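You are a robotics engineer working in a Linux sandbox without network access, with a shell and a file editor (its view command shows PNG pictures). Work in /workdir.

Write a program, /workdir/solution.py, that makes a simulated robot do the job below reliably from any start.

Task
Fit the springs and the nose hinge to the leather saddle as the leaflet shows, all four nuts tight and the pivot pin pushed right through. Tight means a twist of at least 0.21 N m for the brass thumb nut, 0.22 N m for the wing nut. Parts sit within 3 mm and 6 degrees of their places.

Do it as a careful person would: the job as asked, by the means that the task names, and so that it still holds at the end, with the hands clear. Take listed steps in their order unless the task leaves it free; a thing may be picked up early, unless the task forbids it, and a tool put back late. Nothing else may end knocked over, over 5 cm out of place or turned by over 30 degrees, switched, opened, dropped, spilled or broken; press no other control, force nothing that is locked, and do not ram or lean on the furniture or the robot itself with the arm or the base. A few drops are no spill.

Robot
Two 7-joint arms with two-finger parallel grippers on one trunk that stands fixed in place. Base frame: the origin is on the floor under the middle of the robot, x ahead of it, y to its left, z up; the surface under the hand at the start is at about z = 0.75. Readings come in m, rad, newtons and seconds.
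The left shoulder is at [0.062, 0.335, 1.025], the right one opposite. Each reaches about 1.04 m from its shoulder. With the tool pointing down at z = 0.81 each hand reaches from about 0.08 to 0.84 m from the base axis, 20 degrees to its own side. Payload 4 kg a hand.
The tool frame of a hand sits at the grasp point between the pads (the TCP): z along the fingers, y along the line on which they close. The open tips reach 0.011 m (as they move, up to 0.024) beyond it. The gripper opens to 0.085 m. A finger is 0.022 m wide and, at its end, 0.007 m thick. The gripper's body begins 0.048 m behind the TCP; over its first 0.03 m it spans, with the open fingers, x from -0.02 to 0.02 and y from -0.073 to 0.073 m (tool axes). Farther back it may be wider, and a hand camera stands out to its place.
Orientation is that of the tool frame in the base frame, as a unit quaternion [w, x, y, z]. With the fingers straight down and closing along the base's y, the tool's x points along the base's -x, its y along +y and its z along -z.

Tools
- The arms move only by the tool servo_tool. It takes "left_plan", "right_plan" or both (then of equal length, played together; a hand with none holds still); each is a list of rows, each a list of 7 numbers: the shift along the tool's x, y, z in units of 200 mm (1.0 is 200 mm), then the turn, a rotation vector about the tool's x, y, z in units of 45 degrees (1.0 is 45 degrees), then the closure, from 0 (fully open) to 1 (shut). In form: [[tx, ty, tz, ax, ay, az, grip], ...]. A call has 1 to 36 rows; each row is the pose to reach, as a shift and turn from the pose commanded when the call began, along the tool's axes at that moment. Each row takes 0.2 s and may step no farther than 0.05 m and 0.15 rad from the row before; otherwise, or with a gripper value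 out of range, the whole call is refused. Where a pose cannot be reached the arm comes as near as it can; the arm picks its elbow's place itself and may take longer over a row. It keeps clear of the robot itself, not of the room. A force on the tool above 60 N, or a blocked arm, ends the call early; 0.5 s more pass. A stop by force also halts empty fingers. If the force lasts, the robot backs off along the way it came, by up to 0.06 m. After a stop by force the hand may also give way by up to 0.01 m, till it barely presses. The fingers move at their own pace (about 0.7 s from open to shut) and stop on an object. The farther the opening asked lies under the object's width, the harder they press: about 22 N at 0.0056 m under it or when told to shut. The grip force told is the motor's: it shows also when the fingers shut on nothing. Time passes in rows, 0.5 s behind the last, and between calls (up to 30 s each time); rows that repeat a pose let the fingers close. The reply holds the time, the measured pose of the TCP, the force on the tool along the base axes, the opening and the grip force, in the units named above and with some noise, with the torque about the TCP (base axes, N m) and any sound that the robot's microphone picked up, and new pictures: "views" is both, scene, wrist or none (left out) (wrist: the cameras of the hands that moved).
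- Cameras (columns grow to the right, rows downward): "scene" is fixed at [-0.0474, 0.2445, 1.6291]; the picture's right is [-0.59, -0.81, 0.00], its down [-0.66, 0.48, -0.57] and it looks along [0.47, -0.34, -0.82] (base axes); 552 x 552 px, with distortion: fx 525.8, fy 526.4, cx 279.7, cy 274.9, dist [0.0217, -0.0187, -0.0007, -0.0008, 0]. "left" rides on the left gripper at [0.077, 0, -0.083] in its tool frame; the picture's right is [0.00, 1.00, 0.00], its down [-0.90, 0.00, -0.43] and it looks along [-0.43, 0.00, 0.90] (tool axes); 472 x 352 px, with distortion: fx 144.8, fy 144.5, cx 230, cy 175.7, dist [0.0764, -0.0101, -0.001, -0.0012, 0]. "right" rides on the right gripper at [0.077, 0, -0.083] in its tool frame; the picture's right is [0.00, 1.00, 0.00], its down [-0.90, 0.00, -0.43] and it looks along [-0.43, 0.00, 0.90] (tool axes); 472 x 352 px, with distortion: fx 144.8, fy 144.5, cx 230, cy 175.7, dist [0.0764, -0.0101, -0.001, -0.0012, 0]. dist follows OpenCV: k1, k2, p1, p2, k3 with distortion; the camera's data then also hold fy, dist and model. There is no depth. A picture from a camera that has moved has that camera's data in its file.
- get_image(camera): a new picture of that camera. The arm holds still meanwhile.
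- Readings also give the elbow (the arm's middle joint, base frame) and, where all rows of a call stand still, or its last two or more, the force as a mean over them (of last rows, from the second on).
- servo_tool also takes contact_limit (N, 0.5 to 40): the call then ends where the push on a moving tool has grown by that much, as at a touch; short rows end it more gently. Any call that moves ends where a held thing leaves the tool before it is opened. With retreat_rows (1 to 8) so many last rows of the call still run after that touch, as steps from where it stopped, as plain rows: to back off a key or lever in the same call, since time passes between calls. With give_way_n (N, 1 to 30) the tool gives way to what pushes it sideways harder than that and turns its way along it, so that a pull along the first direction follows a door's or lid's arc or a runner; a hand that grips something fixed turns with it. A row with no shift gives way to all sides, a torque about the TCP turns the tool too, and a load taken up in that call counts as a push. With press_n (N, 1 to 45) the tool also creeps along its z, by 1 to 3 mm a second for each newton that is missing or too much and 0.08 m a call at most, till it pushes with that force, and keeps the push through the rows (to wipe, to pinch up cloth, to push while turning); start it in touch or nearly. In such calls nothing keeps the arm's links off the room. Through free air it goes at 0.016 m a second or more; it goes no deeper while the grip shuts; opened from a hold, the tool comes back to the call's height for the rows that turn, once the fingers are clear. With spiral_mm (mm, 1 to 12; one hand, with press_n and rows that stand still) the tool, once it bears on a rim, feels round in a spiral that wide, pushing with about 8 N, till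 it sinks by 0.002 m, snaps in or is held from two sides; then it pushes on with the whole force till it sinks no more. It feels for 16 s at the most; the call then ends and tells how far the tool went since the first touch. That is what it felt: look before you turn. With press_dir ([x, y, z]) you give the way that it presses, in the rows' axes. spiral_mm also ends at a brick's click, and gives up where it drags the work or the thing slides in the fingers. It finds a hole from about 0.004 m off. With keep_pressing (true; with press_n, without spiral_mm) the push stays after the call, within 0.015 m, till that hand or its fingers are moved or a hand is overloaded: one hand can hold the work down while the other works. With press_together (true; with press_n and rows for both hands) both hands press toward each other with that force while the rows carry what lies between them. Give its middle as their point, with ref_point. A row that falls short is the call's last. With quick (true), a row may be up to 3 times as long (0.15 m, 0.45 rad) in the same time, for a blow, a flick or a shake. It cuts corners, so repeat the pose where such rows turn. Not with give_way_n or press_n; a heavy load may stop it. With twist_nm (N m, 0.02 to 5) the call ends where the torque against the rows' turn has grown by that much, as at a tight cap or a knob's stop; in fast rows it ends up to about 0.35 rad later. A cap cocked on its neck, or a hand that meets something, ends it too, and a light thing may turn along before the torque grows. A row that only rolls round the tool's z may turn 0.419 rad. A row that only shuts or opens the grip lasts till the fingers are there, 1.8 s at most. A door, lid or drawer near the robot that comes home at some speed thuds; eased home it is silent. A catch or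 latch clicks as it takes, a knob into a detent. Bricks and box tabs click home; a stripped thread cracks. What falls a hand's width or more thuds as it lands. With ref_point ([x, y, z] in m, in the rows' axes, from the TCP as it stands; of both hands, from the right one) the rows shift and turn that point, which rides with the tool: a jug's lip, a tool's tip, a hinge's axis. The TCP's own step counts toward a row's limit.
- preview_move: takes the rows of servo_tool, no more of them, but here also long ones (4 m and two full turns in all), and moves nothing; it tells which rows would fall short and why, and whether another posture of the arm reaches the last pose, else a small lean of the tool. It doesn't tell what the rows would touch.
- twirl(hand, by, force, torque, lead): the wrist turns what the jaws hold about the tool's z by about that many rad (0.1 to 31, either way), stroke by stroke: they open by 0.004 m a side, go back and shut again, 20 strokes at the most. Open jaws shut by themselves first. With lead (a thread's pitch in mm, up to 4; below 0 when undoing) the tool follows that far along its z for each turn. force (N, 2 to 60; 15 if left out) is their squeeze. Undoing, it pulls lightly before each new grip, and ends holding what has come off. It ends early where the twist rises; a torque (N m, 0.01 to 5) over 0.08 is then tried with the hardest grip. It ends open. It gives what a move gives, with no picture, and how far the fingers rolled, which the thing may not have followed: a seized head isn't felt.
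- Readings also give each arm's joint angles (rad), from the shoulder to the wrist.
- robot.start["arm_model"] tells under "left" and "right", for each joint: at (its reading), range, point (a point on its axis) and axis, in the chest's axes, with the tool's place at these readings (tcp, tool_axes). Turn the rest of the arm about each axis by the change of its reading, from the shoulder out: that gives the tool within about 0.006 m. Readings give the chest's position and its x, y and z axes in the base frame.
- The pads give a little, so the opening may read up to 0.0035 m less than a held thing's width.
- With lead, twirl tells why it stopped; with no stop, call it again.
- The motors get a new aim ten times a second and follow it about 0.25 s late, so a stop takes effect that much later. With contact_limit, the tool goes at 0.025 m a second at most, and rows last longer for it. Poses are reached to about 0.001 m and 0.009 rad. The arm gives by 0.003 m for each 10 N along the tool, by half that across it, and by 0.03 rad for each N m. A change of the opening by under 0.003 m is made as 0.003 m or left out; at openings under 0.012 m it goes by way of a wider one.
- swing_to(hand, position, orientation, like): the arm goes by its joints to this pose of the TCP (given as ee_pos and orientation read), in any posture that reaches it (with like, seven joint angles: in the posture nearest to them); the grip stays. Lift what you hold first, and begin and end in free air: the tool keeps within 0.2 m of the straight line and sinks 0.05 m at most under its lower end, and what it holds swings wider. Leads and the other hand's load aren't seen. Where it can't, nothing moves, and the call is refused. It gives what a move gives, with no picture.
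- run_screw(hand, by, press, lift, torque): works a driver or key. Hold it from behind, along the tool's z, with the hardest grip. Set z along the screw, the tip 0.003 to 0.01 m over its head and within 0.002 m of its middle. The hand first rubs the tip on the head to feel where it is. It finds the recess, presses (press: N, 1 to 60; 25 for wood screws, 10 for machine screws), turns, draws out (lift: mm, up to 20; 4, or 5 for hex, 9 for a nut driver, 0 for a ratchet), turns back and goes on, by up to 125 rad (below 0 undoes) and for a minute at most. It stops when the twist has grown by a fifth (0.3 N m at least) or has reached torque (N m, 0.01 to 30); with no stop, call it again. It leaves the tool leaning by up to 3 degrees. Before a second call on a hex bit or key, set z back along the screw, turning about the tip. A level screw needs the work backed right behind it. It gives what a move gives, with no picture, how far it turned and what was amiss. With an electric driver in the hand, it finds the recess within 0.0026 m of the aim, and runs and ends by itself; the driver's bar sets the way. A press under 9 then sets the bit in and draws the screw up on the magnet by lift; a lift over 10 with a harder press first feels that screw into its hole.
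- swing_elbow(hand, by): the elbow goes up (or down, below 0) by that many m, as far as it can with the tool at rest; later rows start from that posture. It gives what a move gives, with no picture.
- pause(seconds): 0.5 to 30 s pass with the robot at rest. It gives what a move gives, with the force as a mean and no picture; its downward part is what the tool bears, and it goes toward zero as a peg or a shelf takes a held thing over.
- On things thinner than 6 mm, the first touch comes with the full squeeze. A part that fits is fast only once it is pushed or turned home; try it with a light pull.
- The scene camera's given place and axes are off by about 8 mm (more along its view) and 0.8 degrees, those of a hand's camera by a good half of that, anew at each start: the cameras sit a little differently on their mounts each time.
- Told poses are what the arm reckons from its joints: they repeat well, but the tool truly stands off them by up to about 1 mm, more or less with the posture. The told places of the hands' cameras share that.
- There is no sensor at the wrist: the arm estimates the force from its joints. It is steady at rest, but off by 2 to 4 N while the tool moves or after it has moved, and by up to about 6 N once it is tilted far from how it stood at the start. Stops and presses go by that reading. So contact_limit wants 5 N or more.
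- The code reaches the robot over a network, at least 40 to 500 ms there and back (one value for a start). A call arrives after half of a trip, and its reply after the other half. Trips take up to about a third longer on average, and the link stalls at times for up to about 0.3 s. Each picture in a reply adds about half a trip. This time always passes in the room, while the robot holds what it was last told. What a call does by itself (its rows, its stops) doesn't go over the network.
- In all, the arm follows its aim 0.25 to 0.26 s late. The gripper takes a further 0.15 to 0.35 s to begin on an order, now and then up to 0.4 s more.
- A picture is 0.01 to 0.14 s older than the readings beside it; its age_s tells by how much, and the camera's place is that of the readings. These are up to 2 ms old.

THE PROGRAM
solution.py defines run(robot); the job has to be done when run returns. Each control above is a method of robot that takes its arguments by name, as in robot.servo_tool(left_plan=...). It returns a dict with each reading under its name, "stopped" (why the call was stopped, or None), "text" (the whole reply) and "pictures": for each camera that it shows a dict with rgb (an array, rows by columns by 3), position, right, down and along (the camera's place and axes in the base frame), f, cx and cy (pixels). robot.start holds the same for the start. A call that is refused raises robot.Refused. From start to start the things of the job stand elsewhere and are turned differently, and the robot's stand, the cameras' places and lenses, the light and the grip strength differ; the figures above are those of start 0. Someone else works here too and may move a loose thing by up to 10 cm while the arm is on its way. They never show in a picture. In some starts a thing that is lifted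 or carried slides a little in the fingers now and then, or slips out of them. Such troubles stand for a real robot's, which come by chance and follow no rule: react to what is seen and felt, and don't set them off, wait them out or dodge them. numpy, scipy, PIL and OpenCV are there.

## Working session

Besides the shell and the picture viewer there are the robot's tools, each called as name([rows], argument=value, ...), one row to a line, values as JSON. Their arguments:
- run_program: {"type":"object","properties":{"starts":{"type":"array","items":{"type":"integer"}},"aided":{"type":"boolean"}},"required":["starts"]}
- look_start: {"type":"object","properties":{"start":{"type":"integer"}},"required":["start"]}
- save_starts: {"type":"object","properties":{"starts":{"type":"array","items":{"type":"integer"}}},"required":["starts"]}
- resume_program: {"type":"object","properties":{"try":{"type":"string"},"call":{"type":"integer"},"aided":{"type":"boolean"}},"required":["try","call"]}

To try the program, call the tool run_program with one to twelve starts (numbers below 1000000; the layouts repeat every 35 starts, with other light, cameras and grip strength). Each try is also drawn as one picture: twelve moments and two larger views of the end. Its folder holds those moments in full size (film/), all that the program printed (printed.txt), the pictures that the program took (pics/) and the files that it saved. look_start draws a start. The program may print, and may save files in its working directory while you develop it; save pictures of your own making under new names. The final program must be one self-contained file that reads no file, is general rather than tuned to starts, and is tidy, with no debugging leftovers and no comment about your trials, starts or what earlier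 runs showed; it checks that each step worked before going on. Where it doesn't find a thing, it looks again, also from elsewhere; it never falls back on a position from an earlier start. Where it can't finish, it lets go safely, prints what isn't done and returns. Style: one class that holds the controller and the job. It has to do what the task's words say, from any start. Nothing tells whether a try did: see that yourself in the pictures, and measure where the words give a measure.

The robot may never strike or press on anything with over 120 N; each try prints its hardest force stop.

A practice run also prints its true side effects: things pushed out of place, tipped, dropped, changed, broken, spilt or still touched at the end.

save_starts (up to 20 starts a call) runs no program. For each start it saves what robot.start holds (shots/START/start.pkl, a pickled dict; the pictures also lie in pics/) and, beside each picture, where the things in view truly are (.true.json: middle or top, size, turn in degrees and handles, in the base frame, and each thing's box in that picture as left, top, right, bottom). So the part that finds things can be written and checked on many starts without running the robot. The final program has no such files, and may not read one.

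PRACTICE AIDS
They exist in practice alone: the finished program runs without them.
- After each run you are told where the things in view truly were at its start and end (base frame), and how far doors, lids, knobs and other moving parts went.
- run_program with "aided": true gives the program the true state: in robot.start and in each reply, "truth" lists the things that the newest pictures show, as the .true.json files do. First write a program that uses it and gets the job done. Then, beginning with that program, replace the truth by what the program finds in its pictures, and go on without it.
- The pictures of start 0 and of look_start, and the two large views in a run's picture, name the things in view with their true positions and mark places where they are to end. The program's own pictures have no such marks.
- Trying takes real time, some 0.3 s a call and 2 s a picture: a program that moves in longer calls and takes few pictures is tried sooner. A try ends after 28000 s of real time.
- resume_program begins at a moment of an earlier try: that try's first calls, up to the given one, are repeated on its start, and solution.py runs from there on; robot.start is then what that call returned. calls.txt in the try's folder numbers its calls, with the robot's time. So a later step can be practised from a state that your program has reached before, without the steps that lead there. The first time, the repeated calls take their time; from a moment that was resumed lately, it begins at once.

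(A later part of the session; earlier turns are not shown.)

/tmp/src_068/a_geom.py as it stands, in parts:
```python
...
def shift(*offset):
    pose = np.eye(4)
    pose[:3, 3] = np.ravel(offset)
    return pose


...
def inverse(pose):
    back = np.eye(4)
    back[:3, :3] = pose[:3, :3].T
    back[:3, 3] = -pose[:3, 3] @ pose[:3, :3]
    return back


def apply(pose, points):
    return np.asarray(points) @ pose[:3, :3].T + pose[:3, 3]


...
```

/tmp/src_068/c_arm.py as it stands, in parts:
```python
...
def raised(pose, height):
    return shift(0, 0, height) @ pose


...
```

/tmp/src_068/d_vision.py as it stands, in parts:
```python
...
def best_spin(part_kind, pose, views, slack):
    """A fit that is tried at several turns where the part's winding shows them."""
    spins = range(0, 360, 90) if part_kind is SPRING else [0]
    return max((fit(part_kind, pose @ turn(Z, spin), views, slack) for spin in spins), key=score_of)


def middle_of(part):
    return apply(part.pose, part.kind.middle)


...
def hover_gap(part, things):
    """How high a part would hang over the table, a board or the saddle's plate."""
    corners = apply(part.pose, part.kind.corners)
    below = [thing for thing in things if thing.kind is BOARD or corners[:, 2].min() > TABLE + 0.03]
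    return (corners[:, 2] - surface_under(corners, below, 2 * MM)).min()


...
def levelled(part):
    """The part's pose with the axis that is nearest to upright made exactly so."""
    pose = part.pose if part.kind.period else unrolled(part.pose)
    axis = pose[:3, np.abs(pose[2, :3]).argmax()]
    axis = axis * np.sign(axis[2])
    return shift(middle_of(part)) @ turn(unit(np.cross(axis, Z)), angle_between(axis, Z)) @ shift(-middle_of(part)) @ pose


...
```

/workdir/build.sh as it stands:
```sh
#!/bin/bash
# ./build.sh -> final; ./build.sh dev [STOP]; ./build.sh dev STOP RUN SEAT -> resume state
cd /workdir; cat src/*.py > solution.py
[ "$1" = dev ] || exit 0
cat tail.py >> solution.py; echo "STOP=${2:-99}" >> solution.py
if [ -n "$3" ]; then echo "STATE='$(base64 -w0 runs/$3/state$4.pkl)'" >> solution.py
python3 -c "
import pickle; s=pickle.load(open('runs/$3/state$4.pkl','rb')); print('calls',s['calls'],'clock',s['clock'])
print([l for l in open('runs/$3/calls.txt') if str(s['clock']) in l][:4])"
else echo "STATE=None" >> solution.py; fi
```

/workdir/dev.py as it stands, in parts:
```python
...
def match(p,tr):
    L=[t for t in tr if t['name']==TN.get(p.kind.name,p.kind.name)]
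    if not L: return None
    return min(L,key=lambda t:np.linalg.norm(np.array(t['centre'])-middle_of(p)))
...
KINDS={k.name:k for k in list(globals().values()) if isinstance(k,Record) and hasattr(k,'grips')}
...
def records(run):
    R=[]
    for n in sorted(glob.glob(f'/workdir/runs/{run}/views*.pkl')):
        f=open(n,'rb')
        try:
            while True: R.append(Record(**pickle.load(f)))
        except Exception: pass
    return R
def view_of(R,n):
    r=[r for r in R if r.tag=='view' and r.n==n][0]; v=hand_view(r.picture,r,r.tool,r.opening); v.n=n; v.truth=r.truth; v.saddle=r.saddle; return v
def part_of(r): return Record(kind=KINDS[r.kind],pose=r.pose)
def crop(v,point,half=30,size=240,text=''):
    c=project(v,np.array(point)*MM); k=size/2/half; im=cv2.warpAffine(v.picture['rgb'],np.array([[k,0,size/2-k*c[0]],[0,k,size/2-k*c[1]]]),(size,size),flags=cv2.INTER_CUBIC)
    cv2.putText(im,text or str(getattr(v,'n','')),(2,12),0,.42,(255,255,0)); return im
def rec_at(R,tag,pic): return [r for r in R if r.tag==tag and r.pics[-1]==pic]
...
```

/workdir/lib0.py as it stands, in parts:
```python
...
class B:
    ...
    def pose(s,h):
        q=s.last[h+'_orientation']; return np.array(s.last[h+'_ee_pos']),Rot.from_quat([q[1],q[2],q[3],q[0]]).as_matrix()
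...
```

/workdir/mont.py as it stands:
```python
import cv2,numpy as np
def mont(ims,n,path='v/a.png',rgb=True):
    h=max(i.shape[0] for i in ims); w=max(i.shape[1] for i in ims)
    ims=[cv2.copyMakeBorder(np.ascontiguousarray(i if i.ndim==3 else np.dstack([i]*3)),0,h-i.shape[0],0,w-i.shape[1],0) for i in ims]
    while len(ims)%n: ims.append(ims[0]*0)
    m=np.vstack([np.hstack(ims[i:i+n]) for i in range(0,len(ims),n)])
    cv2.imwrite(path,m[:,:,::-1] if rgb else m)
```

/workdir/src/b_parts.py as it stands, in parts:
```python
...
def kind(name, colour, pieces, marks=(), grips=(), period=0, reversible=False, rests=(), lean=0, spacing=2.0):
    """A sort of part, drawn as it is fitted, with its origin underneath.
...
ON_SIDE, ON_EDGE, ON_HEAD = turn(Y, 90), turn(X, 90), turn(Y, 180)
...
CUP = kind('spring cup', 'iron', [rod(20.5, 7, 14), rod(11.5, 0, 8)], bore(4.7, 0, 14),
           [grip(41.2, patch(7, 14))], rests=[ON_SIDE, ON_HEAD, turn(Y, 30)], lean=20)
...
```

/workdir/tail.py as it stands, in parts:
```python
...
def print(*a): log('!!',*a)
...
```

run_program(starts=[500,501,502,503,504,505], aided=true)

```text
start 500: the program ran to its end; ended at 739 s after 354 calls; force stops 0; side effects: none; picture: runs/070_start500/film.png
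truly, at the start (base frame, m): coil spring middle [0.788, 0.132, 0.784], turned -74.0 degrees; spring cup middle [0.743, 0.335, 0.757], turned -168.0 degrees; thick leather washer middle [0.521, 0.149, 0.77], turned -93.0 degrees; coil spring middle [0.749, 0.213, 0.784], turned 67.0 degrees; spring cup middle [0.41, 0.213, 0.762], turned 65.0 degrees; thick leather washer middle [0.517, 0.084, 0.77], turned -93.0 degrees; spring cross bar middle [0.602, -0.577, 0.772], turned -129.0 degrees; thick leather washer middle [0.456, 0.153, 0.77], turned -93.0 degrees; hinge spacer middle [0.617, 0.297, 0.755], turned -1.0 degrees; thick leather washer middle [0.453, 0.088, 0.77], turned -93.0 degrees; hinge spacer middle [0.704, 0.262, 0.758], turned -179.0 degrees; nose hinge middle [0.514, -0.422, 0.782], turned -87.0 degrees; pivot block middle [0.769, -0.231, 0.777], turned 116.0 degrees; pivot pin middle [0.646, -0.361, 0.78], turned -87.0 degrees; brass thumb nut middle [0.66, 0.218, 0.767], turned -93.0 degrees; brass thumb nut middle [0.592, 0.222, 0.767], turned -93.0 degrees
truly, at the end (base frame, m): coil spring middle [0.788, 0.132, 0.784], turned -74.0 degrees; spring cup middle [0.575, 0.222, 0.767], turned -78.0 degrees; thick leather washer middle [0.521, 0.149, 0.77], turned -93.0 degrees; coil spring middle [0.749, 0.213, 0.784], turned 67.0 degrees; spring cup middle [0.41, 0.213, 0.762], turned 65.0 degrees; thick leather washer middle [0.517, 0.084, 0.77], turned -93.0 degrees; spring cross bar middle [0.602, -0.577, 0.772], turned -129.0 degrees; thick leather washer middle [0.456, 0.153, 0.77], turned -93.0 degrees; hinge spacer middle [0.617, 0.297, 0.755], turned -1.0 degrees; thick leather washer middle [0.453, 0.088, 0.77], turned -93.0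 degrees; hinge spacer middle [0.704, 0.262, 0.758], turned -179.0 degrees; nose hinge middle [0.514, -0.422, 0.782], turned -87.0 degrees; pivot block middle [0.769, -0.231, 0.777], turned 116.0 degrees; pivot pin middle [0.646, -0.361, 0.78], turned -87.0 degrees; brass thumb nut middle [0.66, 0.218, 0.767], turned -93.0 degrees; brass thumb nut middle [0.503, 0.232, 0.767], turned -32.0 degrees

start 501: the program ran to its end; ended at 900 s after 377 calls; force stops 0; side effects: none; picture: runs/070_start501/film.png
truly, at the start (base frame, m): coil spring middle [0.646, 0.17, 0.784], turned -15.0 degrees; spring cup middle [0.514, 0.214, 0.767], turned 60.0 degrees; thick leather washer middle [0.4, 0.187, 0.77], turned -86.0 degrees; coil spring middle [0.725, 0.275, 0.784], turned -75.0 degrees; spring cup middle [0.517, 0.412, 0.757], turned 89.0 degrees; thick leather washer middle [0.404, 0.122, 0.77], turned -86.0 degrees; spring cross bar middle [0.372, -0.418, 0.779], turned -7.0 degrees; thick leather washer middle [0.335, 0.183, 0.77], turned -86.0 degrees; hinge spacer middle [0.519, 0.366, 0.755], turned 94.0 degrees; thick leather washer middle [0.339, 0.118, 0.77], turned -86.0 degrees; hinge spacer middle [0.418, 0.403, 0.755], turned 6.0 degrees; nose hinge middle [0.459, -0.369, 0.782], turned -101.0 degrees; pivot block middle [0.67, -0.35, 0.774], turned 171.0 degrees; pivot pin middle [0.601, -0.341, 0.78], turned -101.0 degrees; brass thumb nut middle [0.53, 0.272, 0.767], turned -86.0 degrees; brass thumb nut middle [0.462, 0.268, 0.767], turned -86.0 degrees
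truly, at the end (base frame, m): coil spring middle [0.646, 0.17, 0.784], turned -15.0 degrees; spring cup middle [0.514, 0.214, 0.767], turned 60.0 degrees; thick leather washer middle [0.4, 0.187, 0.77], turned -86.0 degrees; coil spring middle [0.725, 0.275, 0.784], turned -75.0 degrees; spring cup middle [0.646, 0.281, 0.757], turned 115.0 degrees; thick leather washer middle [0.404, 0.122, 0.77], turned -86.0 degrees; spring cross bar middle [0.372, -0.418, 0.779], turned -7.0 degrees; thick leather washer middle [0.335, 0.183, 0.77], turned -86.0 degrees; hinge spacer middle [0.519, 0.366, 0.755], turned 94.0 degrees; thick leather washer middle [0.339, 0.118, 0.77], turned -86.0 degrees; hinge spacer middle [0.418, 0.403, 0.755], turned 6.0 degrees; nose hinge middle [0.459, -0.369, 0.782], turned -101.0 degrees; pivot block middle [0.67, -0.35, 0.774], turned 171.0 degrees; pivot pin middle [0.601, -0.341, 0.78], turned -101.0 degrees; brass thumb nut middle [0.388, 0.267, 0.767], turned -44.0 degrees; brass thumb nut middle [0.462, 0.268, 0.767], turned -86.0 degrees

start 502: the program ran to its end; ended at 654 s after 355 calls; force stops 0; side effects: none; picture: runs/070_start502/film.png
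truly, at the start (base frame, m): coil spring middle [0.629, 0.083, 0.768], turned 27.0 degrees; spring cup middle [0.527, 0.422, 0.757], turned 63.0 degrees; thick leather washer middle [0.44, 0.22, 0.77], turned -90.0 degrees; coil spring middle [0.716, 0.163, 0.784], turned 17.0 degrees; spring cup middle [0.719, 0.259, 0.757], turned 8.0 degrees; thick leather washer middle [0.44, 0.155, 0.77], turned -90.0 degrees; spring cross bar middle [0.493, -0.521, 0.775], turned -141.0 degrees; thick leather washer middle [0.375, 0.22, 0.77], turned -90.0 degrees; hinge spacer middle [0.664, 0.418, 0.755], turned -169.0 degrees; thick leather washer middle [0.375, 0.155, 0.77], turned -90.0 degrees; hinge spacer middle [0.308, 0.158, 0.755], turned -25.0 degrees; nose hinge middle [0.481, -0.41, 0.782], turned -93.0 degrees; pivot block middle [0.605, -0.25, 0.777], turned 34.0 degrees; pivot pin middle [0.619, -0.364, 0.78], turned -93.0 degrees; brass thumb nut middle [0.575, 0.297, 0.767], turned -90.0 degrees; brass thumb nut middle [0.507, 0.297, 0.767], turned -90.0 degrees
truly, at the end (base frame, m): coil spring middle [0.629, 0.083, 0.768], turned 27.0 degrees; spring cup middle [0.377, 0.348, 0.759], turned 73.0 degrees; thick leather washer middle [0.44, 0.22, 0.77], turned -90.0 degrees; coil spring middle [0.716, 0.163, 0.784], turned 17.0 degrees; spring cup middle [0.719, 0.259, 0.757], turned 8.0 degrees; thick leather washer middle [0.44, 0.155, 0.77], turned -90.0 degrees; spring cross bar middle [0.493, -0.521, 0.775], turned -141.0 degrees; thick leather washer middle [0.375, 0.22, 0.77], turned -90.0 degrees; hinge spacer middle [0.664, 0.418, 0.755], turned -169.0 degrees; thick leather washer middle [0.375, 0.155, 0.77], turned -90.0 degrees; hinge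 spacer middle [0.308, 0.158, 0.755], turned -25.0 degrees; nose hinge middle [0.481, -0.41, 0.782], turned -93.0 degrees; pivot pin middle [0.619, -0.364, 0.78], turned -93.0 degrees; brass thumb nut middle [0.575, 0.297, 0.767], turned -90.0 degrees; brass thumb nut middle [0.471, 0.287, 0.767], turned 52.0 degrees; wing nut middle [0.306, -0.31, 0.758], turned -113.0 degrees

start 503: the program ran to its end; ended at 961 s after 479 calls; force stops 0; side effects: none; picture: runs/070_start503/film.png
truly, at the start (base frame, m): coil spring middle [0.847, 0.183, 0.784], turned 5.0 degrees; spring cup middle [0.624, 0.463, 0.757], turned 81.0 degrees; thick leather washer middle [0.59, 0.27, 0.77], turned -90.0 degrees; coil spring middle [0.758, 0.285, 0.794], turned 58.0 degrees; spring cup middle [0.664, 0.209, 0.767], turned -4.0 degrees; thick leather washer middle [0.59, 0.205, 0.77], turned -90.0 degrees; spring cross bar middle [0.747, -0.465, 0.781], turned 160.0 degrees; thick leather washer middle [0.525, 0.27, 0.77], turned -90.0 degrees; hinge spacer middle [0.664, 0.263, 0.765], turned -91.0 degrees; thick leather washer middle [0.525, 0.205, 0.77], turned -90.0 degrees; hinge spacer middle [0.795, 0.398, 0.755], turned 154.0 degrees; nose hinge middle [0.616, -0.376, 0.782], turned -87.0 degrees; pivot block middle [0.679, -0.189, 0.777], turned -80.0 degrees; pivot pin middle [0.747, -0.314, 0.78], turned -87.0 degrees; brass thumb nut middle [0.715, 0.355, 0.767], turned 142.0 degrees; brass thumb nut middle [0.657, 0.347, 0.767], turned -90.0 degrees
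truly, at the end (base frame, m): coil spring middle [0.847, 0.183, 0.784], turned 5.0 degrees; spring cup middle [0.617, 0.429, 0.757], turned 39.0 degrees; thick leather washer middle [0.59, 0.27, 0.77], turned -90.0 degrees; coil spring middle [0.758, 0.285, 0.794], turned 58.0 degrees; spring cup middle [0.664, 0.209, 0.767], turned -4.0 degrees; thick leather washer middle [0.59, 0.205, 0.77], turned -90.0 degrees; spring cross bar middle [0.747, -0.465, 0.781], turned 160.0 degrees; thick leather washer middle [0.525, 0.27, 0.77], turned -90.0 degrees; hinge spacer middle [0.664, 0.263, 0.765], turned -91.0 degrees; thick leather washer middle [0.525, 0.205, 0.77], turned -90.0 degrees; hinge spacer middle [0.795, 0.398, 0.755], turned 154.0 degrees; nose hinge middle [0.616, -0.376, 0.782], turned -87.0 degrees; pivot block middle [0.679, -0.189, 0.777], turned -80.0 degrees; pivot pin middle [0.747, -0.314, 0.78], turned -87.0 degrees; brass thumb nut middle [0.56, 0.097, 0.757], turned 21.0 degrees; brass thumb nut middle [0.657, 0.347, 0.767], turned -90.0 degrees

start 504: the program ran to its end; ended at 1015 s after 489 calls; force stops 0; side effects: none; picture: runs/070_start504/film.png
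truly, at the start (base frame, m): coil spring middle [0.709, 0.121, 0.784], turned 161.0 degrees; spring cup middle [0.476, 0.332, 0.757], turned 106.0 degrees; thick leather washer middle [0.49, 0.17, 0.77], turned -90.0 degrees; coil spring middle [0.652, 0.181, 0.794], turned 5.0 degrees; spring cup middle [0.367, 0.218, 0.758], turned 178.0 degrees; thick leather washer middle [0.49, 0.105, 0.77], turned -90.0 degrees; spring cross bar middle [0.63, -0.539, 0.776], turned -78.0 degrees; thick leather washer middle [0.425, 0.17, 0.77], turned -90.0 degrees; hinge spacer middle [0.355, 0.145, 0.755], turned -153.0 degrees; thick leather washer middle [0.425, 0.105, 0.77], turned -90.0 degrees; hinge spacer middle [0.593, 0.343, 0.755], turned 54.0 degrees; nose hinge middle [0.49, -0.432, 0.782], turned -92.0 degrees; pivot block middle [0.841, -0.338, 0.777], turned 131.0 degrees; pivot pin middle [0.626, -0.382, 0.78], turned -92.0 degrees; brass thumb nut middle [0.625, 0.247, 0.767], turned -90.0 degrees; brass thumb nut middle [0.557, 0.247, 0.767], turned -90.0 degrees
truly, at the end (base frame, m): coil spring middle [0.709, 0.121, 0.784], turned 161.0 degrees; spring cup middle [0.557, 0.118, 0.767], turned 84.0 degrees; thick leather washer middle [0.49, 0.17, 0.77], turned -90.0 degrees; coil spring middle [0.652, 0.181, 0.794], turned 5.0 degrees; spring cup middle [0.367, 0.218, 0.758], turned 178.0 degrees; thick leather washer middle [0.49, 0.105, 0.77], turned -90.0 degrees; spring cross bar middle [0.63, -0.539, 0.776], turned -78.0 degrees; thick leather washer middle [0.425, 0.17, 0.77], turned -90.0 degrees; hinge spacer middle [0.355, 0.145, 0.755], turned -153.0 degrees; thick leather washer middle [0.425, 0.105, 0.77], turned -90.0 degrees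; hinge spacer middle [0.593, 0.343, 0.755], turned 54.0 degrees; nose hinge middle [0.49, -0.432, 0.782], turned -92.0 degrees; pivot block middle [0.841, -0.338, 0.777], turned 131.0 degrees; pivot pin middle [0.626, -0.382, 0.78], turned -92.0 degrees; brass thumb nut middle [0.479, 0.242, 0.767], turned -165.0 degrees; brass thumb nut middle [0.557, 0.247, 0.767], turned -90.0 degrees

start 505: the program ran to its end; ended at 1276 s after 540 calls; force stops 0; side effects: none; picture: runs/070_start505/film.png
truly, at the start (base frame, m): coil spring middle [0.64, 0.126, 0.794], turned 30.0 degrees; spring cup middle [0.495, 0.277, 0.767], turned -15.0 degrees; thick leather washer middle [0.49, 0.22, 0.77], turned -90.0 degrees; coil spring middle [0.731, 0.213, 0.784], turned -19.0 degrees; spring cup middle [0.34, 0.038, 0.757], turned 144.0 degrees; thick leather washer middle [0.49, 0.155, 0.77], turned -90.0 degrees; spring cross bar middle [0.57, -0.535, 0.772], turned -156.0 degrees; thick leather washer middle [0.425, 0.22, 0.77], turned -90.0 degrees; hinge spacer middle [0.611, 0.384, 0.755], turned 157.0 degrees; thick leather washer middle [0.425, 0.155, 0.77], turned -90.0 degrees; hinge spacer middle [0.651, 0.407, 0.755], turned -83.0 degrees; nose hinge middle [0.497, -0.402, 0.782], turned -92.0 degrees; pivot block middle [0.714, -0.384, 0.762], turned -76.0 degrees; pivot pin middle [0.634, -0.353, 0.78], turned -92.0 degrees; brass thumb nut middle [0.651, 0.296, 0.767], turned 45.0 degrees; brass thumb nut middle [0.557, 0.297, 0.767], turned -90.0 degrees
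truly, at the end (base frame, m): coil spring middle [0.64, 0.126, 0.794], turned 30.0 degrees; spring cup middle [0.545, 0.251, 0.767], turned -87.0 degrees; thick leather washer middle [0.49, 0.22, 0.77], turned -90.0 degrees; coil spring middle [0.731, 0.213, 0.784], turned -19.0 degrees; spring cup middle [0.34, 0.038, 0.757], turned 144.0 degrees; thick leather washer middle [0.49, 0.155, 0.77], turned -90.0 degrees; spring cross bar middle [0.57, -0.535, 0.772], turned -156.0 degrees; thick leather washer middle [0.425, 0.22, 0.77], turned -90.0 degrees; hinge spacer middle [0.611, 0.384, 0.755], turned 157.0 degrees; thick leather washer middle [0.425, 0.155, 0.77], turned -90.0 degrees; hinge spacer middle [0.651, 0.407, 0.755], turned -83.0 degrees; nose hinge middle [0.497, -0.402, 0.782], turned -92.0 degrees; pivot block middle [0.714, -0.384, 0.762], turned -76.0 degrees; pivot pin middle [0.634, -0.353, 0.78], turned -92.0 degrees; brass thumb nut middle [0.651, 0.296, 0.767], turned 45.0 degrees; brass thumb nut middle [0.41, 0.303, 0.767], turned 44.0 degrees
```

```bash
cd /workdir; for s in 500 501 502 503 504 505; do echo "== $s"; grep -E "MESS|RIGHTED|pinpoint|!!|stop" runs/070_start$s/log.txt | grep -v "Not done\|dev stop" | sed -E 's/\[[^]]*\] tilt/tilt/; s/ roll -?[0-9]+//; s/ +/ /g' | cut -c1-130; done
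```

```text
== 500
54 143 pinpoint thumb nut 0.62 tilt 0 err[ 0.2 -0.4 0.3] truetilt 0 pic 17
54 143 MESS thumb nut 102
71 187 stop swing_to stopped (left hand): the held thing left the tool; the commanded pose is now the measured one
72 188 !! the thumb nut slipped out of the fingers
91 216 pinpoint thumb nut 0.50 tilt 180 err[ 0.3 -0.6 0.3] truetilt 180 pic 24
91 216 MESSED thumb nut -0.9999999999999999 err[ 0.3 -0.6 0.3] truetilt 180
109 240 pinpoint thumb nut 0.49 tilt 180 err[ 0.3 -0.4 0.3] truetilt 180 pic 30
138 302 pinpoint thumb nut 0.40 tilt 90 err[ 0.3 -0.7 0.2] truetilt 90 pic 35
167 361 pinpoint thumb nut 0.60 tilt 0 err[-0.3 -1.3 0.3] truetilt 0 pic 40
179 383 pinpoint thumb nut 0.57 tilt 0 err[ 0.7 -1. 0.3] truetilt 0 pic 43
179 383 RIGHTED thumb nut 2 err[ 0.7 -1. 0.3] truetilt 0
192 408 pinpoint spring cup 0.53 tilt 0 err[ 0.2 -0.1 0. ] truetilt 0 pic 46
192 408 MESS spring cup 102
233 485 pinpoint spring cup 0.51 tilt 0 err[-0.3 0.5 0. ] truetilt 0 pic 51
233 485 MESS spring cup 90
266 565 pinpoint spring cup 0.37 tilt 90 err[ 0.2 -1.2 0.5] truetilt 90 pic 56
266 565 MESS spring cup 170
295 625 pinpoint spring cup 0.50 tilt 180 err[-0.2 -0.8 0. ] truetilt 180 pic 61
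295 625 MESSED spring cup -0.9999999999999999 err[-0.2 -0.8 0. ] truetilt 180
313 650 pinpoint spring cup 0.48 tilt 180 err[-0.3 -0.8 0. ] truetilt 180 pic 67
353 734 pinpoint spring cup 0.56 tilt 0 err[-0. -1. 0.] truetilt 0 pic 72
353 734 RIGHTED spring cup 1 err[-0. -1. 0.] truetilt 0
== 501
54 146 pinpoint thumb nut 0.50 tilt 0 err[ 1.2 -0.4 0.3] truetilt 0 pic 17
54 146 MESS thumb nut 102
61 171 !! the thumb nut seems to have moved
74 196 pinpoint thumb nut 0.51 tilt 0 err[ 1.3 -0.4 0.3] truetilt 0 pic 21
74 196 MESS thumb nut 102
109 291 pinpoint thumb nut 0.35 tilt 90 err[ 0.5 -0.7 -0.8] truetilt 90 pic 25
109 291 MESS thumb nut 170
116 316 stop servo_tool stopped in row 6 (left hand): the held thing left the tool; the commanded pose is now the measured one
117 318 !! the thumb nut slipped out of the fingers
136 356 pinpoint thumb nut 0.33 tilt 90 err[ 0.6 -0.2 -0.8] truetilt 90 pic 32
136 356 MESS thumb nut 170
163 420 pinpoint thumb nut 0.48 tilt 180 err[ 0.8 -0.9 0.3] truetilt 180 pic 37
163 420 MESSED thumb nut -1.0 err[ 0.8 -0.9 0.3] truetilt 180
181 447 pinpoint thumb nut 0.44 tilt 180 err[ 0.7 -1. 0.3] truetilt 180 pic 43
209 516 pinpoint thumb nut 0.38 tilt 90 err[ 0.4 -0.4 -0.8] truetilt 90 pic 48
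235 580 pinpoint thumb nut 0.49 tilt 0 err[ 0.6 -0.8 0.3] truetilt 0 pic 53
235 580 RIGHTED thumb nut 2 err[ 0.6 -0.8 0.3] truetilt 0
244 594 pinpoint spring cup 0.48 tilt 0 err[ 0.8 -0.3 0. ] truetilt 0 pic 56
244 594 MESS spring cup 102
284 681 pinpoint spring cup 0.35 tilt 90 err[ 0.7 0.1 -0.5] truetilt 90 pic 61
284 681 MESS spring cup 170
288 698 !! the spring cup seems to have moved
299 719 pinpoint spring cup 0.40 tilt 90 err[ 0.5 -0.2 -0.5] truetilt 90 pic 65
299 719 MESS spring cup 170
328 787 pinpoint spring cup 0.44 tilt 180 err[ 0.9 -0.8 0. ] truetilt 180 pic 69
328 787 MESSED spring cup -0.9999999999999994 err[ 0.9 -0.8 0. ] truetilt 180
346 815 pinpoint spring cup 0.44 tilt 180 err[ 0.9 -0.6 0. ] truetilt 180 pic 75
376 895 pinpoint spring cup 0.53 tilt 0 err[ 0.7 -0.2 -0. ] truetilt 0 pic 80
376 895 RIGHTED spring cup 1 err[ 0.7 -0.2 -0. ] truetilt 0
== 502
54 125 pinpoint thumb nut 0.58 tilt 0 err[ 0.2 -0.1 0.3] truetilt 0 pic 17
54 125 MESS thumb nut 102
85 188 pinpoint thumb nut 0.35 tilt 90 err[ 0. 0.2 -0.8] truetilt 90 pic 22
85 188 MESS thumb nut 170
113 247 pinpoint thumb nut 0.52 tilt 180 err[0.6 0.2 0.3] truetilt 180 pic 27
113 247 MESSED thumb nut -1.0000000000000002 err[0.6 0.2 0.3] truetilt 180
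131 266 pinpoint thumb nut 0.55 tilt 0 err[ 0.5 0.5 -4.3] truetilt 180 pic 33
131 266 RIGHTED thumb nut 0 err[ 0.5 0.5 -4.3] truetilt 180
140 275 pinpoint spring cup 0.50 tilt 0 err[ 1. -0.7 0. ] truetilt 0 pic 36
140 275 MESS spring cup 102
169 333 pinpoint spring cup 0.49 tilt 0 err[ 0.9 -0.6 -0. ] truetilt 0 pic 41
169 333 MESS spring cup 102
207 398 pinpoint spring cup 0.58 tilt 0 err[ 0.6 -0.6 -0. ] truetilt 0 pic 46
207 398 MESS spring cup 102
235 470 pinpoint spring cup 0.06 tilt 0 err[32.7 23.9 -5.6] truetilt 11 pic 51
235 470 !! the spring cup is no longer where it was
254 492 pinpoint spring cup 0.55 tilt 9 err[ 0.1 -0.2 -0.9] truetilt 11 pic 57
254 492 MESS spring cup 102
286 552 pinpoint spring cup 0.54 tilt 180 err[ 0.5 -0.3 0. ] truetilt 180 pic 62
286 552 MESSED spring cup -0.9999999999999978 err[ 0.5 -0.3 0. ] truetilt 180
304 572 pinpoint spring cup 0.51 tilt 180 err[ 0.4 -0.3 0. ] truetilt 180 pic 68
335 629 pinpoint spring cup 0.06 tilt 90 err[ 5.3 -22.6 21.5] truetilt 11 pic 73
335 629 !! the spring cup is no longer where it was
354 651 pinpoint spring cup 0.53 tilt 10 err[ 0.5 -0.4 -0.4] truetilt 11 pic 79
354 651 RIGHTED spring cup 2 err[ 0.5 -0.4 -0.4] truetilt 11
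== 503
54 136 pinpoint thumb nut 0.51 tilt 0 err[-0.6 -0.2 0.3] truetilt 0 pic 17
54 136 MESS thumb nut 102
93 207 pinpoint thumb nut 0.55 tilt 0 err[-0.4 0.4 0.3] truetilt 0 pic 22
93 207 MESS thumb nut 102
129 291 pinpoint thumb nut 0.37 tilt 90 err[-0.6 0.4 0.8] truetilt 90 pic 27
129 291 MESS thumb nut 170
158 348 pinpoint thumb nut 0.43 tilt 180 err[-0.5 0.5 0.3] truetilt 180 pic 32
158 348 MESSED thumb nut -0.9999999999999999 err[-0.5 0.5 0.3] truetilt 180
176 371 pinpoint thumb nut 0.46 tilt 180 err[-0.6 0.5 0.3] truetilt 180 pic 38
204 429 pinpoint thumb nut 0.37 tilt 90 err[-0.8 0.1 -0.8] truetilt 90 pic 43
234 491 pinpoint thumb nut 0.58 tilt 0 err[-0.8 0.4 0.3] truetilt 0 pic 48
245 511 pinpoint thumb nut 0.52 tilt 0 err[-0.3 -0.8 0.3] truetilt 0 pic 51
245 511 RIGHTED thumb nut 2 err[-0.3 -0.8 0.3] truetilt 0
256 530 pinpoint spring cup 0.35 tilt 0 err[-0. 0.9 0. ] truetilt 0 pic 54
256 530 MESS spring cup 102
290 596 pinpoint spring cup 0.29 tilt 0 err[-0.6 -0.6 -0. ] truetilt 0 pic 59
290 596 MESS spring cup 102
327 670 pinpoint spring cup 0.32 tilt 6 err[-0.8 0.1 1. ] truetilt 0 pic 64
327 670 MESS spring cup 102
357 735 pinpoint spring cup 0.39 tilt 0 err[0.6 1. 0. ] truetilt 0 pic 69
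357 735 MESS spring cup 102
394 804 pinpoint spring cup 0.31 tilt 0 err[-0.4 -0.2 -0. ] truetilt 0 pic 74
394 804 MESS spring cup 102
403 832 stop swing_to stopped (left hand): the held thing left the tool; the commanded pose is now the measured one
404 834 !! the spring cup slipped out of the fingers
423 863 pinpoint spring cup 0.30 tilt 180 err[ -5.2 14.4 -60. ] truetilt 0 pic 81
423 863 MESSED spring cup -0.9999999999999998 err[ -5.2 14.4 -60. ] truetilt 0
441 887 pinpoint spring cup 0.31 tilt 180 err[ -5.4 14.5 -60. ] truetilt 0 pic 87
478 956 pinpoint spring cup 0.30 tilt 0 err[-0.6 -0.5 -0. ] truetilt 0 pic 92
478 956 RIGHTED spring cup 1 err[-0.6 -0.5 -0. ] truetilt 0
== 504
54 132 pinpoint thumb nut 0.47 tilt 0 err[ 1.2 -1.2 0.3] truetilt 0 pic 17
54 132 MESS thumb nut 102
85 201 pinpoint thumb nut 0.49 tilt 0 err[ 0.8 -0.7 0.3] truetilt 0 pic 22
85 201 MESS thumb nut 102
116 268 pinpoint thumb nut 0.31 tilt 90 err[ 0.7 -0.8 -0.8] truetilt 90 pic 27
116 268 MESS thumb nut 170
145 330 pinpoint thumb nut 0.50 tilt 0 err[ 1. -1.1 -4.6] truetilt 180 pic 32
145 330 MESS thumb nut 102
175 396 pinpoint thumb nut 0.32 tilt 90 err[ 1.4 -1.7 -0.8] truetilt 90 pic 37
175 396 MESS thumb nut 170
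201 452 pinpoint thumb nut 0.47 tilt 180 err[ 0.9 -1.2 0.3] truetilt 180 pic 42
201 452 MESSED thumb nut -1.0 err[ 0.9 -1.2 0.3] truetilt 180
219 473 pinpoint thumb nut 0.50 tilt 0 err[ 0.9 -1.2 -4.3] truetilt 180 pic 48
231 494 pinpoint thumb nut 0.51 tilt 12 err[-0.4 -0.5 -1.5] truetilt 180 pic 51
235 502 !! the thumb nut seems to have moved
249 526 pinpoint thumb nut 0.49 tilt 180 err[ 1.1 -1.3 0.3] truetilt 180 pic 55
277 586 pinpoint thumb nut 0.34 tilt 90 err[ 1.3 -1.2 -0.8] truetilt 90 pic 59
307 646 pinpoint thumb nut 0.58 tilt 0 err[ 0.7 -1.1 0.3] truetilt 0 pic 64
319 668 pinpoint thumb nut 0.59 tilt 0 err[ 1.1 -0.2 0.3] truetilt 0 pic 67
319 668 RIGHTED thumb nut 3 err[ 1.1 -0.2 0.3] truetilt 0
331 689 pinpoint spring cup 0.38 tilt 0 err[ 1.2 -2.1 0. ] truetilt 0 pic 70
331 689 MESS spring cup 102
363 754 pinpoint spring cup 0.54 tilt 0 err[ 0.3 -2.2 -0. ] truetilt 0 pic 75
363 754 MESS spring cup 102
397 823 pinpoint spring cup 0.29 tilt 0 err[ 1.4 -2.3 0. ] truetilt 0 pic 80
406 843 pinpoint spring cup 0.38 tilt 5 err[ 1.1 -2.3 1.7] truetilt 0 pic 83
406 843 MESS spring cup 102
438 907 pinpoint spring cup 0.48 tilt 180 err[ 1. -1.6 0. ] truetilt 180 pic 88
438 907 MESSED spring cup -0.9999999999999973 err[ 1. -1.6 0. ] truetilt 180
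456 931 pinpoint spring cup 0.43 tilt 180 err[ 1.1 -1.9 0. ] truetilt 180 pic 94
488 1007 pinpoint spring cup 0.55 tilt 0 err[ 1.6 -1.3 -0. ] truetilt 0 pic 99
488 1007 RIGHTED spring cup 1 err[ 1.6 -1.3 -0. ] truetilt 0
== 505
54 150 pinpoint thumb nut 0.58 tilt 0 err[ 1.2 -0.1 0.3] truetilt 0 pic 17
54 150 MESS thumb nut 102
60 173 !! the thumb nut seems to have moved
72 198 pinpoint thumb nut 0.04 tilt 30 err[-95.1 24.1 -9.7] truetilt 0 pic 21
72 198 !! the thumb nut is no longer where it was
91 229 pinpoint thumb nut 0.59 tilt 0 err[0.9 0.3 0.3] truetilt 0 pic 27
91 229 MESS thumb nut 102
127 310 pinpoint thumb nut 0.37 tilt 90 err[ 1.4 0. -0.8] truetilt 90 pic 31
127 310 MESS thumb nut 170
158 381 pinpoint thumb nut 0.51 tilt 0 err[ 1.1 -0.5 -4.1] truetilt 180 pic 36
158 381 MESS thumb nut 102
193 455 pinpoint thumb nut 0.41 tilt 90 err[ 1.1 -0.7 -0.8] truetilt 90 pic 41
193 455 MESS thumb nut 170
209 499 MESSED thumb nut -0.984807753012208 err[ 0.4 -2.2 7.7] truetilt 180
228 536 pinpoint thumb nut 0.47 tilt 180 err[1. 0.2 0.3] truetilt 180 pic 49
239 565 stop servo_tool stopped in row 5 (left hand): the held thing left the tool; the commanded pose is now the measured one
240 567 !! the thumb nut slipped out of the fingers
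260 602 pinpoint thumb nut 0.46 tilt 180 err[ 1.6 -0.7 0.3] truetilt 180 pic 56
295 678 pinpoint thumb nut 0.37 tilt 90 err[ 1.4 -0.5 -0.8] truetilt 90 pic 61
304 703 stop swing_to stopped (left hand): the held thing left the tool; the commanded pose is now the measured one
305 705 !! the thumb nut slipped out of the fingers
324 738 pinpoint thumb nut 0.51 tilt 180 err[ 1.9 -0.4 0.3] truetilt 180 pic 68
353 810 pinpoint thumb nut 0.40 tilt 90 err[ 0.9 -0.6 -0.8] truetilt 90 pic 73
380 880 pinpoint thumb nut 0.62 tilt 0 err[ 1. -0.2 0.3] truetilt 0 pic 78
380 880 RIGHTED thumb nut 5 err[ 1. -0.2 0.3] truetilt 0
389 895 pinpoint spring cup 0.59 tilt 0 err[ 1.2 -0.2 0. ] truetilt 0 pic 81
389 895 MESS spring cup 102
429 989 pinpoint spring cup 0.59 tilt 0 err[ 1. -0.2 -0. ] truetilt 0 pic 86
429 989 MESS spring cup 102
457 1069 pinpoint spring cup 0.33 tilt 0 err[ -4.9 6.9 -13.8] truetilt 0 pic 91
466 1085 pinpoint spring cup 0.57 tilt 0 err[1.1 0.3 0. ] truetilt 0 pic 94
466 1085 MESS spring cup 102
473 1118 stop servo_tool stopped in row 6 (left hand): the held thing left the tool; the commanded pose is now the measured one
474 1120 !! the spring cup slipped out of the fingers
493 1159 pinpoint spring cup 0.58 tilt 0 err[ 1. -0.1 -0. ] truetilt 0 pic 101
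493 1159 MESS spring cup 102
521 1237 pinpoint spring cup 0.31 tilt 0 err[ -4.9 6.8 -13.9] truetilt 0 pic 106
521 1237 MESSED spring cup 0.9999999999999996 err[ -4.9 6.8 -13.9] truetilt 0
539 1272 pinpoint spring cup 0.57 tilt 0 err[ 0.6 -0.1 -0. ] truetilt 0 pic 112
539 1272 RIGHTED spring cup 0 err[ 0.6 -0.1 -0. ] truetilt 0
```

```bash
cd /workdir; cat > /tmp/p1.py <<'E'
exec(open('/workdir/dev.py').read())
ims=[]
for run,pics in (('070_start502',[33]),('070_start504',[32,48,51]),('070_start505',[36,91,106]),('070_start503',[81,87])):
    R=records(run)
    for pic in pics:
        r=rec_at(R,'pinpoint',pic)[0]; vs=[view_of(R,n) for n in r.pics]; p=part_of(r)
        others=[Record(kind=KINDS[n],pose=T,loose=l) for n,T,l in r.others]
        t=match(p,vs[-1].truth)
        print(run,pic,r.kind,'est',middle_of(p)*1e3,'score %.2f'%r.score,'gap %.1f'%(hover_gap(p,others)*1e3),'guess',apply(r.guess,p.kind.middle)*1e3,'%.2f'%r.guess[2,2],'truth',t and (t['centre'],t.get('tilt')))
        c=shift(middle_of(p)); q=Record(kind=p.kind,pose=c@ON_HEAD@inverse(c)@levelled(p)); q.pose=raised(q.pose,-hover_gap(q,others))
        f=best_spin(p.kind,q.pose,vs,(3,3,0.001,0.001,0.001,8)); print('   flipped',middle_of(f)*1e3,'%.2f'%f.score)
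        q=Record(kind=p.kind,pose=levelled(p)); q.pose=raised(q.pose,-hover_gap(q,others))
        f=best_spin(p.kind,q.pose,vs,(3,3,0.001,0.001,0.001,8)); print('   grounded',middle_of(f)*1e3,'%.2f'%f.score)
        ims+=[crop(v,middle_of(p)*1e3,40 if p.kind is CUP else 22,200,f'{run[-3:]} {v.n}') for v in vs[-3:]]
cv2.imwrite('/workdir/v/a.png',cv2.cvtColor(np.vstack([np.hstack(ims[i:i+6]+[np.zeros((200,200,3),np.uint8)]*(6-len(ims[i:i+6]))) for i in range(0,len(ims),6)]),cv2.COLOR_RGB2BGR))
E
python3 /tmp/p1.py; grep -n "def hover_gap" -B22 -A8 src/d_vision.py; sed -n '/^def guesses/,/^def /p' src/d_vision.py
```

```text
070_start502 33 thumb nut est [471.51 287.45 762.66] score 0.55 gap -4.6 guess [471.46 286.42 763.67] 0.99 truth ([0.471, 0.287, 0.767], 180)
   flipped [471.62 287.4  767.3 ] 0.50
   grounded [471.56 286.71 767.3 ] 0.35
070_start504 32 thumb nut est [479.96 255.94 762.37] score 0.50 gap -4.9 guess [478.89 255.34 775.9 ] -0.98 truth ([0.479, 0.257, 0.767], 180)
   flipped [480.13 255.88 767.3 ] 0.44
   grounded [480.27 255.97 767.3 ] 0.31
070_start504 48 thumb nut est [479.88 256.78 762.67] score 0.50 gap -4.6 guess [480.16 255.96 764.2 ] 0.99 truth ([0.479, 0.258, 0.767], 180)
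   flipped [480.01 256.71 767.3 ] 0.44
   grounded [480.16 256.56 767.3 ] 0.28
070_start504 51 thumb nut est [478.59 257.46 765.51] score 0.51 gap -3.4 guess [479.88 256.78 762.67] 1.00 truth ([0.479, 0.258, 0.767], 180)
   flipped [479.74 257.48 767.3 ] 0.45
   grounded [479.32 257.83 767.3 ] 0.37
070_start505 36 thumb nut est [561.1  154.51 762.91] score 0.51 gap -4.4 guess [560.41 152.85 776.07] -0.98 truth ([0.56, 0.155, 0.767], 180)
   flipped [561.27 154.48 767.3 ] 0.48
   grounded [561.21 153.98 767.3 ] 0.34
070_start505 91 spring cup est [512.1  278.86 753.24] score 0.33 gap -13.8 guess [500.41 302.85 781.55] -0.21 truth ([0.517, 0.272, 0.767], 0)
   flipped [512.25 278.87 767.  ] 0.21
   grounded [512.33 278.72 767.  ] 0.11
070_start505 106 spring cup est [540.14 257.84 753.09] score 0.31 gap -13.9 guess [545.41 287.85 782.31] -0.21 truth ([0.545, 0.251, 0.767], 0)
   flipped [540.35 258.03 767.  ] 0.19
   grounded [540.74 258.42 767.  ] 0.11
070_start503 81 spring cup est [616.76 443.42 757.  ] score 0.30 gap 0.0 guess [616.72 443.7  750.31] 0.99 truth ([0.622, 0.429, 0.817], 0)
   flipped [617.02 443.79 757.  ] 0.20
   grounded [616.79 443.46 757.  ] 0.30
070_start503 87 spring cup est [616.65 443.46 757.  ] score 0.31 gap 0.0 guess [616.37 443.55 751.64] 0.97 truth ([0.622, 0.429, 0.817], 0)
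   flipped [616.9  443.78 757.  ] 0.21
   grounded [616.68 443.49 757.  ] 0.31
422-    """Finds the wanted kinds within bounds, on the table or on the saddle's plate."""
423-    found = search(views, bounds, wanted, known)
424-    parts = [each for each in wanted if each.grips]
425-    if on_saddle:
426-        saddle = next(thing for thing in known if thing.kind is SADDLE)
427-        found += [each for each in search(views, around(middle_of(saddle), 0.16), parts, known, TABLE + PLATE_TOP)
428-                  if surface_under(middle_of(each)[None], [saddle])[0] > TABLE]
429-    return [each for each in found if not each.kind.grips] + choose(found, parts)
430-
431-
432-def surface_under(points, things, inset=0):
433-    """The height of the table, board or saddle plate under each point."""
434-    heights = np.full(len(points), TABLE)
435-    for thing in things:
436-        if thing.kind in (BOARD, SADDLE):
437-            local = apply(inverse(thing.pose), points) * [1, 1, 0]
438-            for piece, faces in zip(thing.kind.body.pieces[:3], thing.kind.body.planes):
439-                walls = faces[np.abs(faces[:, 2]) < 0.05]
440-                heights[(local @ walls[:, :3].T + walls[:, 3]).max(1) < -inset] = TABLE + piece[:, 2].max()
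441-    return heights
442-
443-
444:def hover_gap(part, things):
445-    """How high a part would hang over the table, a board or the saddle's plate."""
446-    corners = apply(part.pose, part.kind.corners)
447-    below = [thing for thing in things if thing.kind is BOARD or corners[:, 2].min() > TABLE + 0.03]
448-    return (corners[:, 2] - surface_under(corners, below, 2 * MM)).min()
449-
450-
451-def unrolled(pose):
452-    """The pose spun about its own z so that its y lies level."""
def guesses(part_kind, volume, count, variants=2):
    """The poses at which a part's edges, as seen from above, gather the most votes."""
    layers, rows, columns = volume.votes[0].shape
    votes = [each.ravel() for each in [*volume.votes, volume.tints[part_kind.colour]]]
    poses, ceiling = [], (layers - 5.6) * LAYER
    for rest in part_kind.rests:
        rest = rest @ shift(-part_kind.middle)
        rest = raised(rest, -apply(rest, part_kind.corners)[:, 2].min())
        index = visible_edges(part_kind.body, apply(inverse(rest), 0.5 * Z))
        points, runs = apply(rest, part_kind.body.points[index]), part_kind.body.runs[index] @ rest[:3, :3].T
        reached = np.cumsum(np.linalg.norm(runs[:, :2], axis=1) * (points[:, 2] < ceiling))
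        chosen = np.searchsorted(reached, (np.arange(60) + 0.5) / 60 * reached[-1])
        inner = apply(rest, inner_points(part_kind, 24))
        points, runs = np.vstack([points[chosen], inner[inner[:, 2] < ceiling]]), runs[chosen]
        period = part_kind.period if abs(rest[2, 2]) > 0.999 else 360
        if part_kind.reversible and abs(rest[2, 2]) < 0.001:
            period = 180
        yaws = np.arange(0, period or 1, np.clip(np.degrees(4 * MM / part_kind.radius), 2, 15))
        peaks = []
        for yaw in yaws:
            cells = np.round(apply(turn(Z, yaw), points) / [volume.cell, volume.cell, LAYER]).astype(int)
            total = np.zeros((6, rows, columns), np.int16)
            ways = np.round((heading(runs.T) + yaw) / 22.5).astype(int) % 8
            for offset, way in itertools.zip_longest(cells @ [1, columns, rows * columns], ways, fillvalue=8):
                shifted = votes[way][max(offset, 0):offset + total.size]
                total.ravel()[max(-offset, 0):][:len(shifted)] += shifted
            top = total.max(0) * volume.open
            spots = np.argwhere((top == cv2.dilate(top, np.ones((5, 5)))) & (top > top.max() // 2))
            peaks += [(top[row, column], yaw, volume.grid[row, column] + total[:, row, column].argmax() * LAYER * Z)
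                      for row, column in spots[np.argsort(-top[tuple(spots.T)])[:count]]]
        kept = []
        for _, yaw, place in sorted(peaks, key=lambda peak: -peak[0]):
            rivals = [other for other, there in kept if np.linalg.norm((place - there)[:2]) < 0.5 * part_kind.radius]
            if len(kept) < count and len(rivals) < variants and all(abs(wrap(yaw - other)) > 25 for other in rivals):
                kept.append((yaw, place))
        poses += [shift(place) @ turn(Z, yaw) @ rest for yaw, place in kept]
    return poses


def best_views(views, point, count=4):
```

View /workdir/v/a.png

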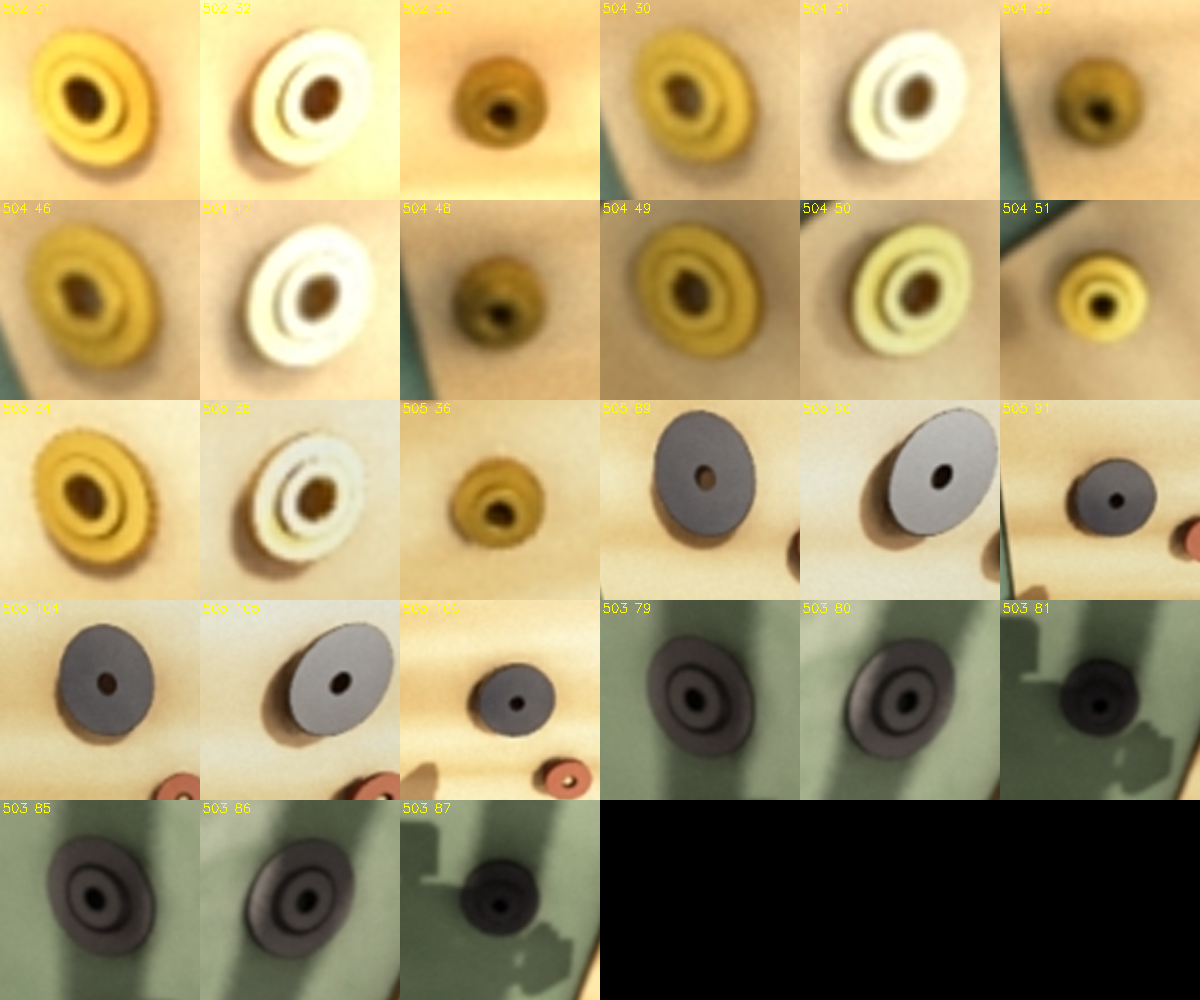

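```bash
cd /workdir && cat > /tmp/p2.py <<'E'
exec(open('/workdir/dev.py').read())
for run in sys.argv[1:]:
    R=records(run)
    for r in R:
        if r.tag=='pinpoint' and r.kind in ('thumb nut','spring cup') and abs(r.pose[2,2])>.9 and r.score>.2:
            vs=[view_of(R,n) for n in r.pics]; p=part_of(r); t=match(p,vs[-1].truth)
            if not t or np.linalg.norm(middle_of(p)-t['centre'])>.01: continue
            others=[Record(kind=KINDS[n],pose=T,loose=l) for n,T,l in r.others]; out=[]
            for att in (np.eye(4),ON_HEAD):
                q=Record(kind=p.kind,pose=shift(middle_of(p))@att@shift(-p.kind.middle)); q.pose=raised(q.pose,-hover_gap(q,others))
                out.append(best_spin(p.kind,q.pose,vs,(3,3,0.001,0.001,0.001,8)).score)
            print(r.kind.replace(' ','_'),t.get('tilt'),'up %.2f down %.2f ratio %.2f'%(*out,out[1]/max(out[0],.01)),'best %.2f gap %.1f'%(r.score,hover_gap(p,others)*1e3),run,r.pics[-1],flush=True)
E
L=($(ls runs | grep -E "^(060|070)_")); (python3 /tmp/p2.py ${L[@]:0:9} > /tmp/p2a.txt 2>&1 &); python3 /tmp/p2.py ${L[@]:9} > /tmp/p2b.txt 2>&1; sleep 20; cat /tmp/p2a.txt /tmp/p2b.txt | sort -k1,1 -k2,2n -k8,8n > /tmp/p2.txt; wc -l /tmp/p2.txt; for k in thumb_nut spring_cup; do awk -v k=$k '$1==k && $2<20' /tmp/p2.txt | sort -k8,8n | tail -5;  awk -v k=$k '$1==k && $2>20' /tmp/p2.txt | sort -k8,8n | head -6; done; awk '{print $12}' /tmp/p2.txt | sort -n | uniq -c | tr '\n' ';'
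```

```text
120 /tmp/p2.txt
thumb_nut 0 up 0.57 down 0.27 ratio 0.47 best 0.58 gap -0.0 070_start503 48
thumb_nut 0 up 0.46 down 0.22 ratio 0.48 best 0.47 gap 0.0 070_start504 17
thumb_nut 0 up 0.49 down 0.24 ratio 0.49 best 0.49 gap 0.0 070_start501 53
thumb_nut 0 up 0.59 down 0.30 ratio 0.51 best 0.60 gap 0.0 070_start500 40
thumb_nut 0 up 0.49 down 0.25 ratio 0.52 best 0.50 gap -0.0 060_start242 134
thumb_nut 180 up 0.35 down 0.44 ratio 1.27 best 0.44 gap 0.0 070_start501 43
thumb_nut 180 up 0.36 down 0.46 ratio 1.27 best 0.51 gap -3.4 070_start504 51
thumb_nut 180 up 0.36 down 0.47 ratio 1.33 best 0.48 gap 0.0 070_start501 37
thumb_nut 180 up 0.34 down 0.48 ratio 1.41 best 0.51 gap -4.4 070_start505 36
thumb_nut 180 up 0.30 down 0.44 ratio 1.45 best 0.50 gap -4.9 070_start504 32
thumb_nut 180 up 0.34 down 0.50 ratio 1.46 best 0.55 gap -4.6 070_start502 33
spring_cup 10 up 0.46 down 0.34 ratio 0.73 best 0.61 gap -0.5 060_start235 103
spring_cup 11 up 0.43 down 0.32 ratio 0.73 best 0.53 gap -0.3 070_start502 79
spring_cup 0 up 0.41 down 0.30 ratio 0.74 best 0.40 gap 0.0 060_start236 87
spring_cup 11 up 0.31 down 0.24 ratio 0.77 best 0.55 gap -0.6 070_start502 57
spring_cup 0 up 0.32 down 0.26 ratio 0.83 best 0.38 gap 0.7 070_start504 83
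spring_cup 180 up 0.34 down 0.48 ratio 1.42 best 0.48 gap 0.0 070_start500 67
spring_cup 180 up 0.30 down 0.43 ratio 1.44 best 0.44 gap 0.0 070_start501 69
spring_cup 180 up 0.35 down 0.51 ratio 1.44 best 0.50 gap 0.0 070_start500 61
spring_cup 180 up 0.30 down 0.44 ratio 1.46 best 0.44 gap 0.0 070_start501 75
spring_cup 180 up 0.35 down 0.54 ratio 1.54 best 0.54 gap 0.0 070_start502 62
spring_cup 180 up 0.28 down 0.48 ratio 1.71 best 0.48 gap 0.0 070_start504 88
      1 -4.9;      2 -4.6;      1 -4.4;      1 -3.4;      1 -0.6;      1 -0.5;      1 -0.3;      1 -0.1;     45 -0.0;     65 0.0;      1 0.7;
```

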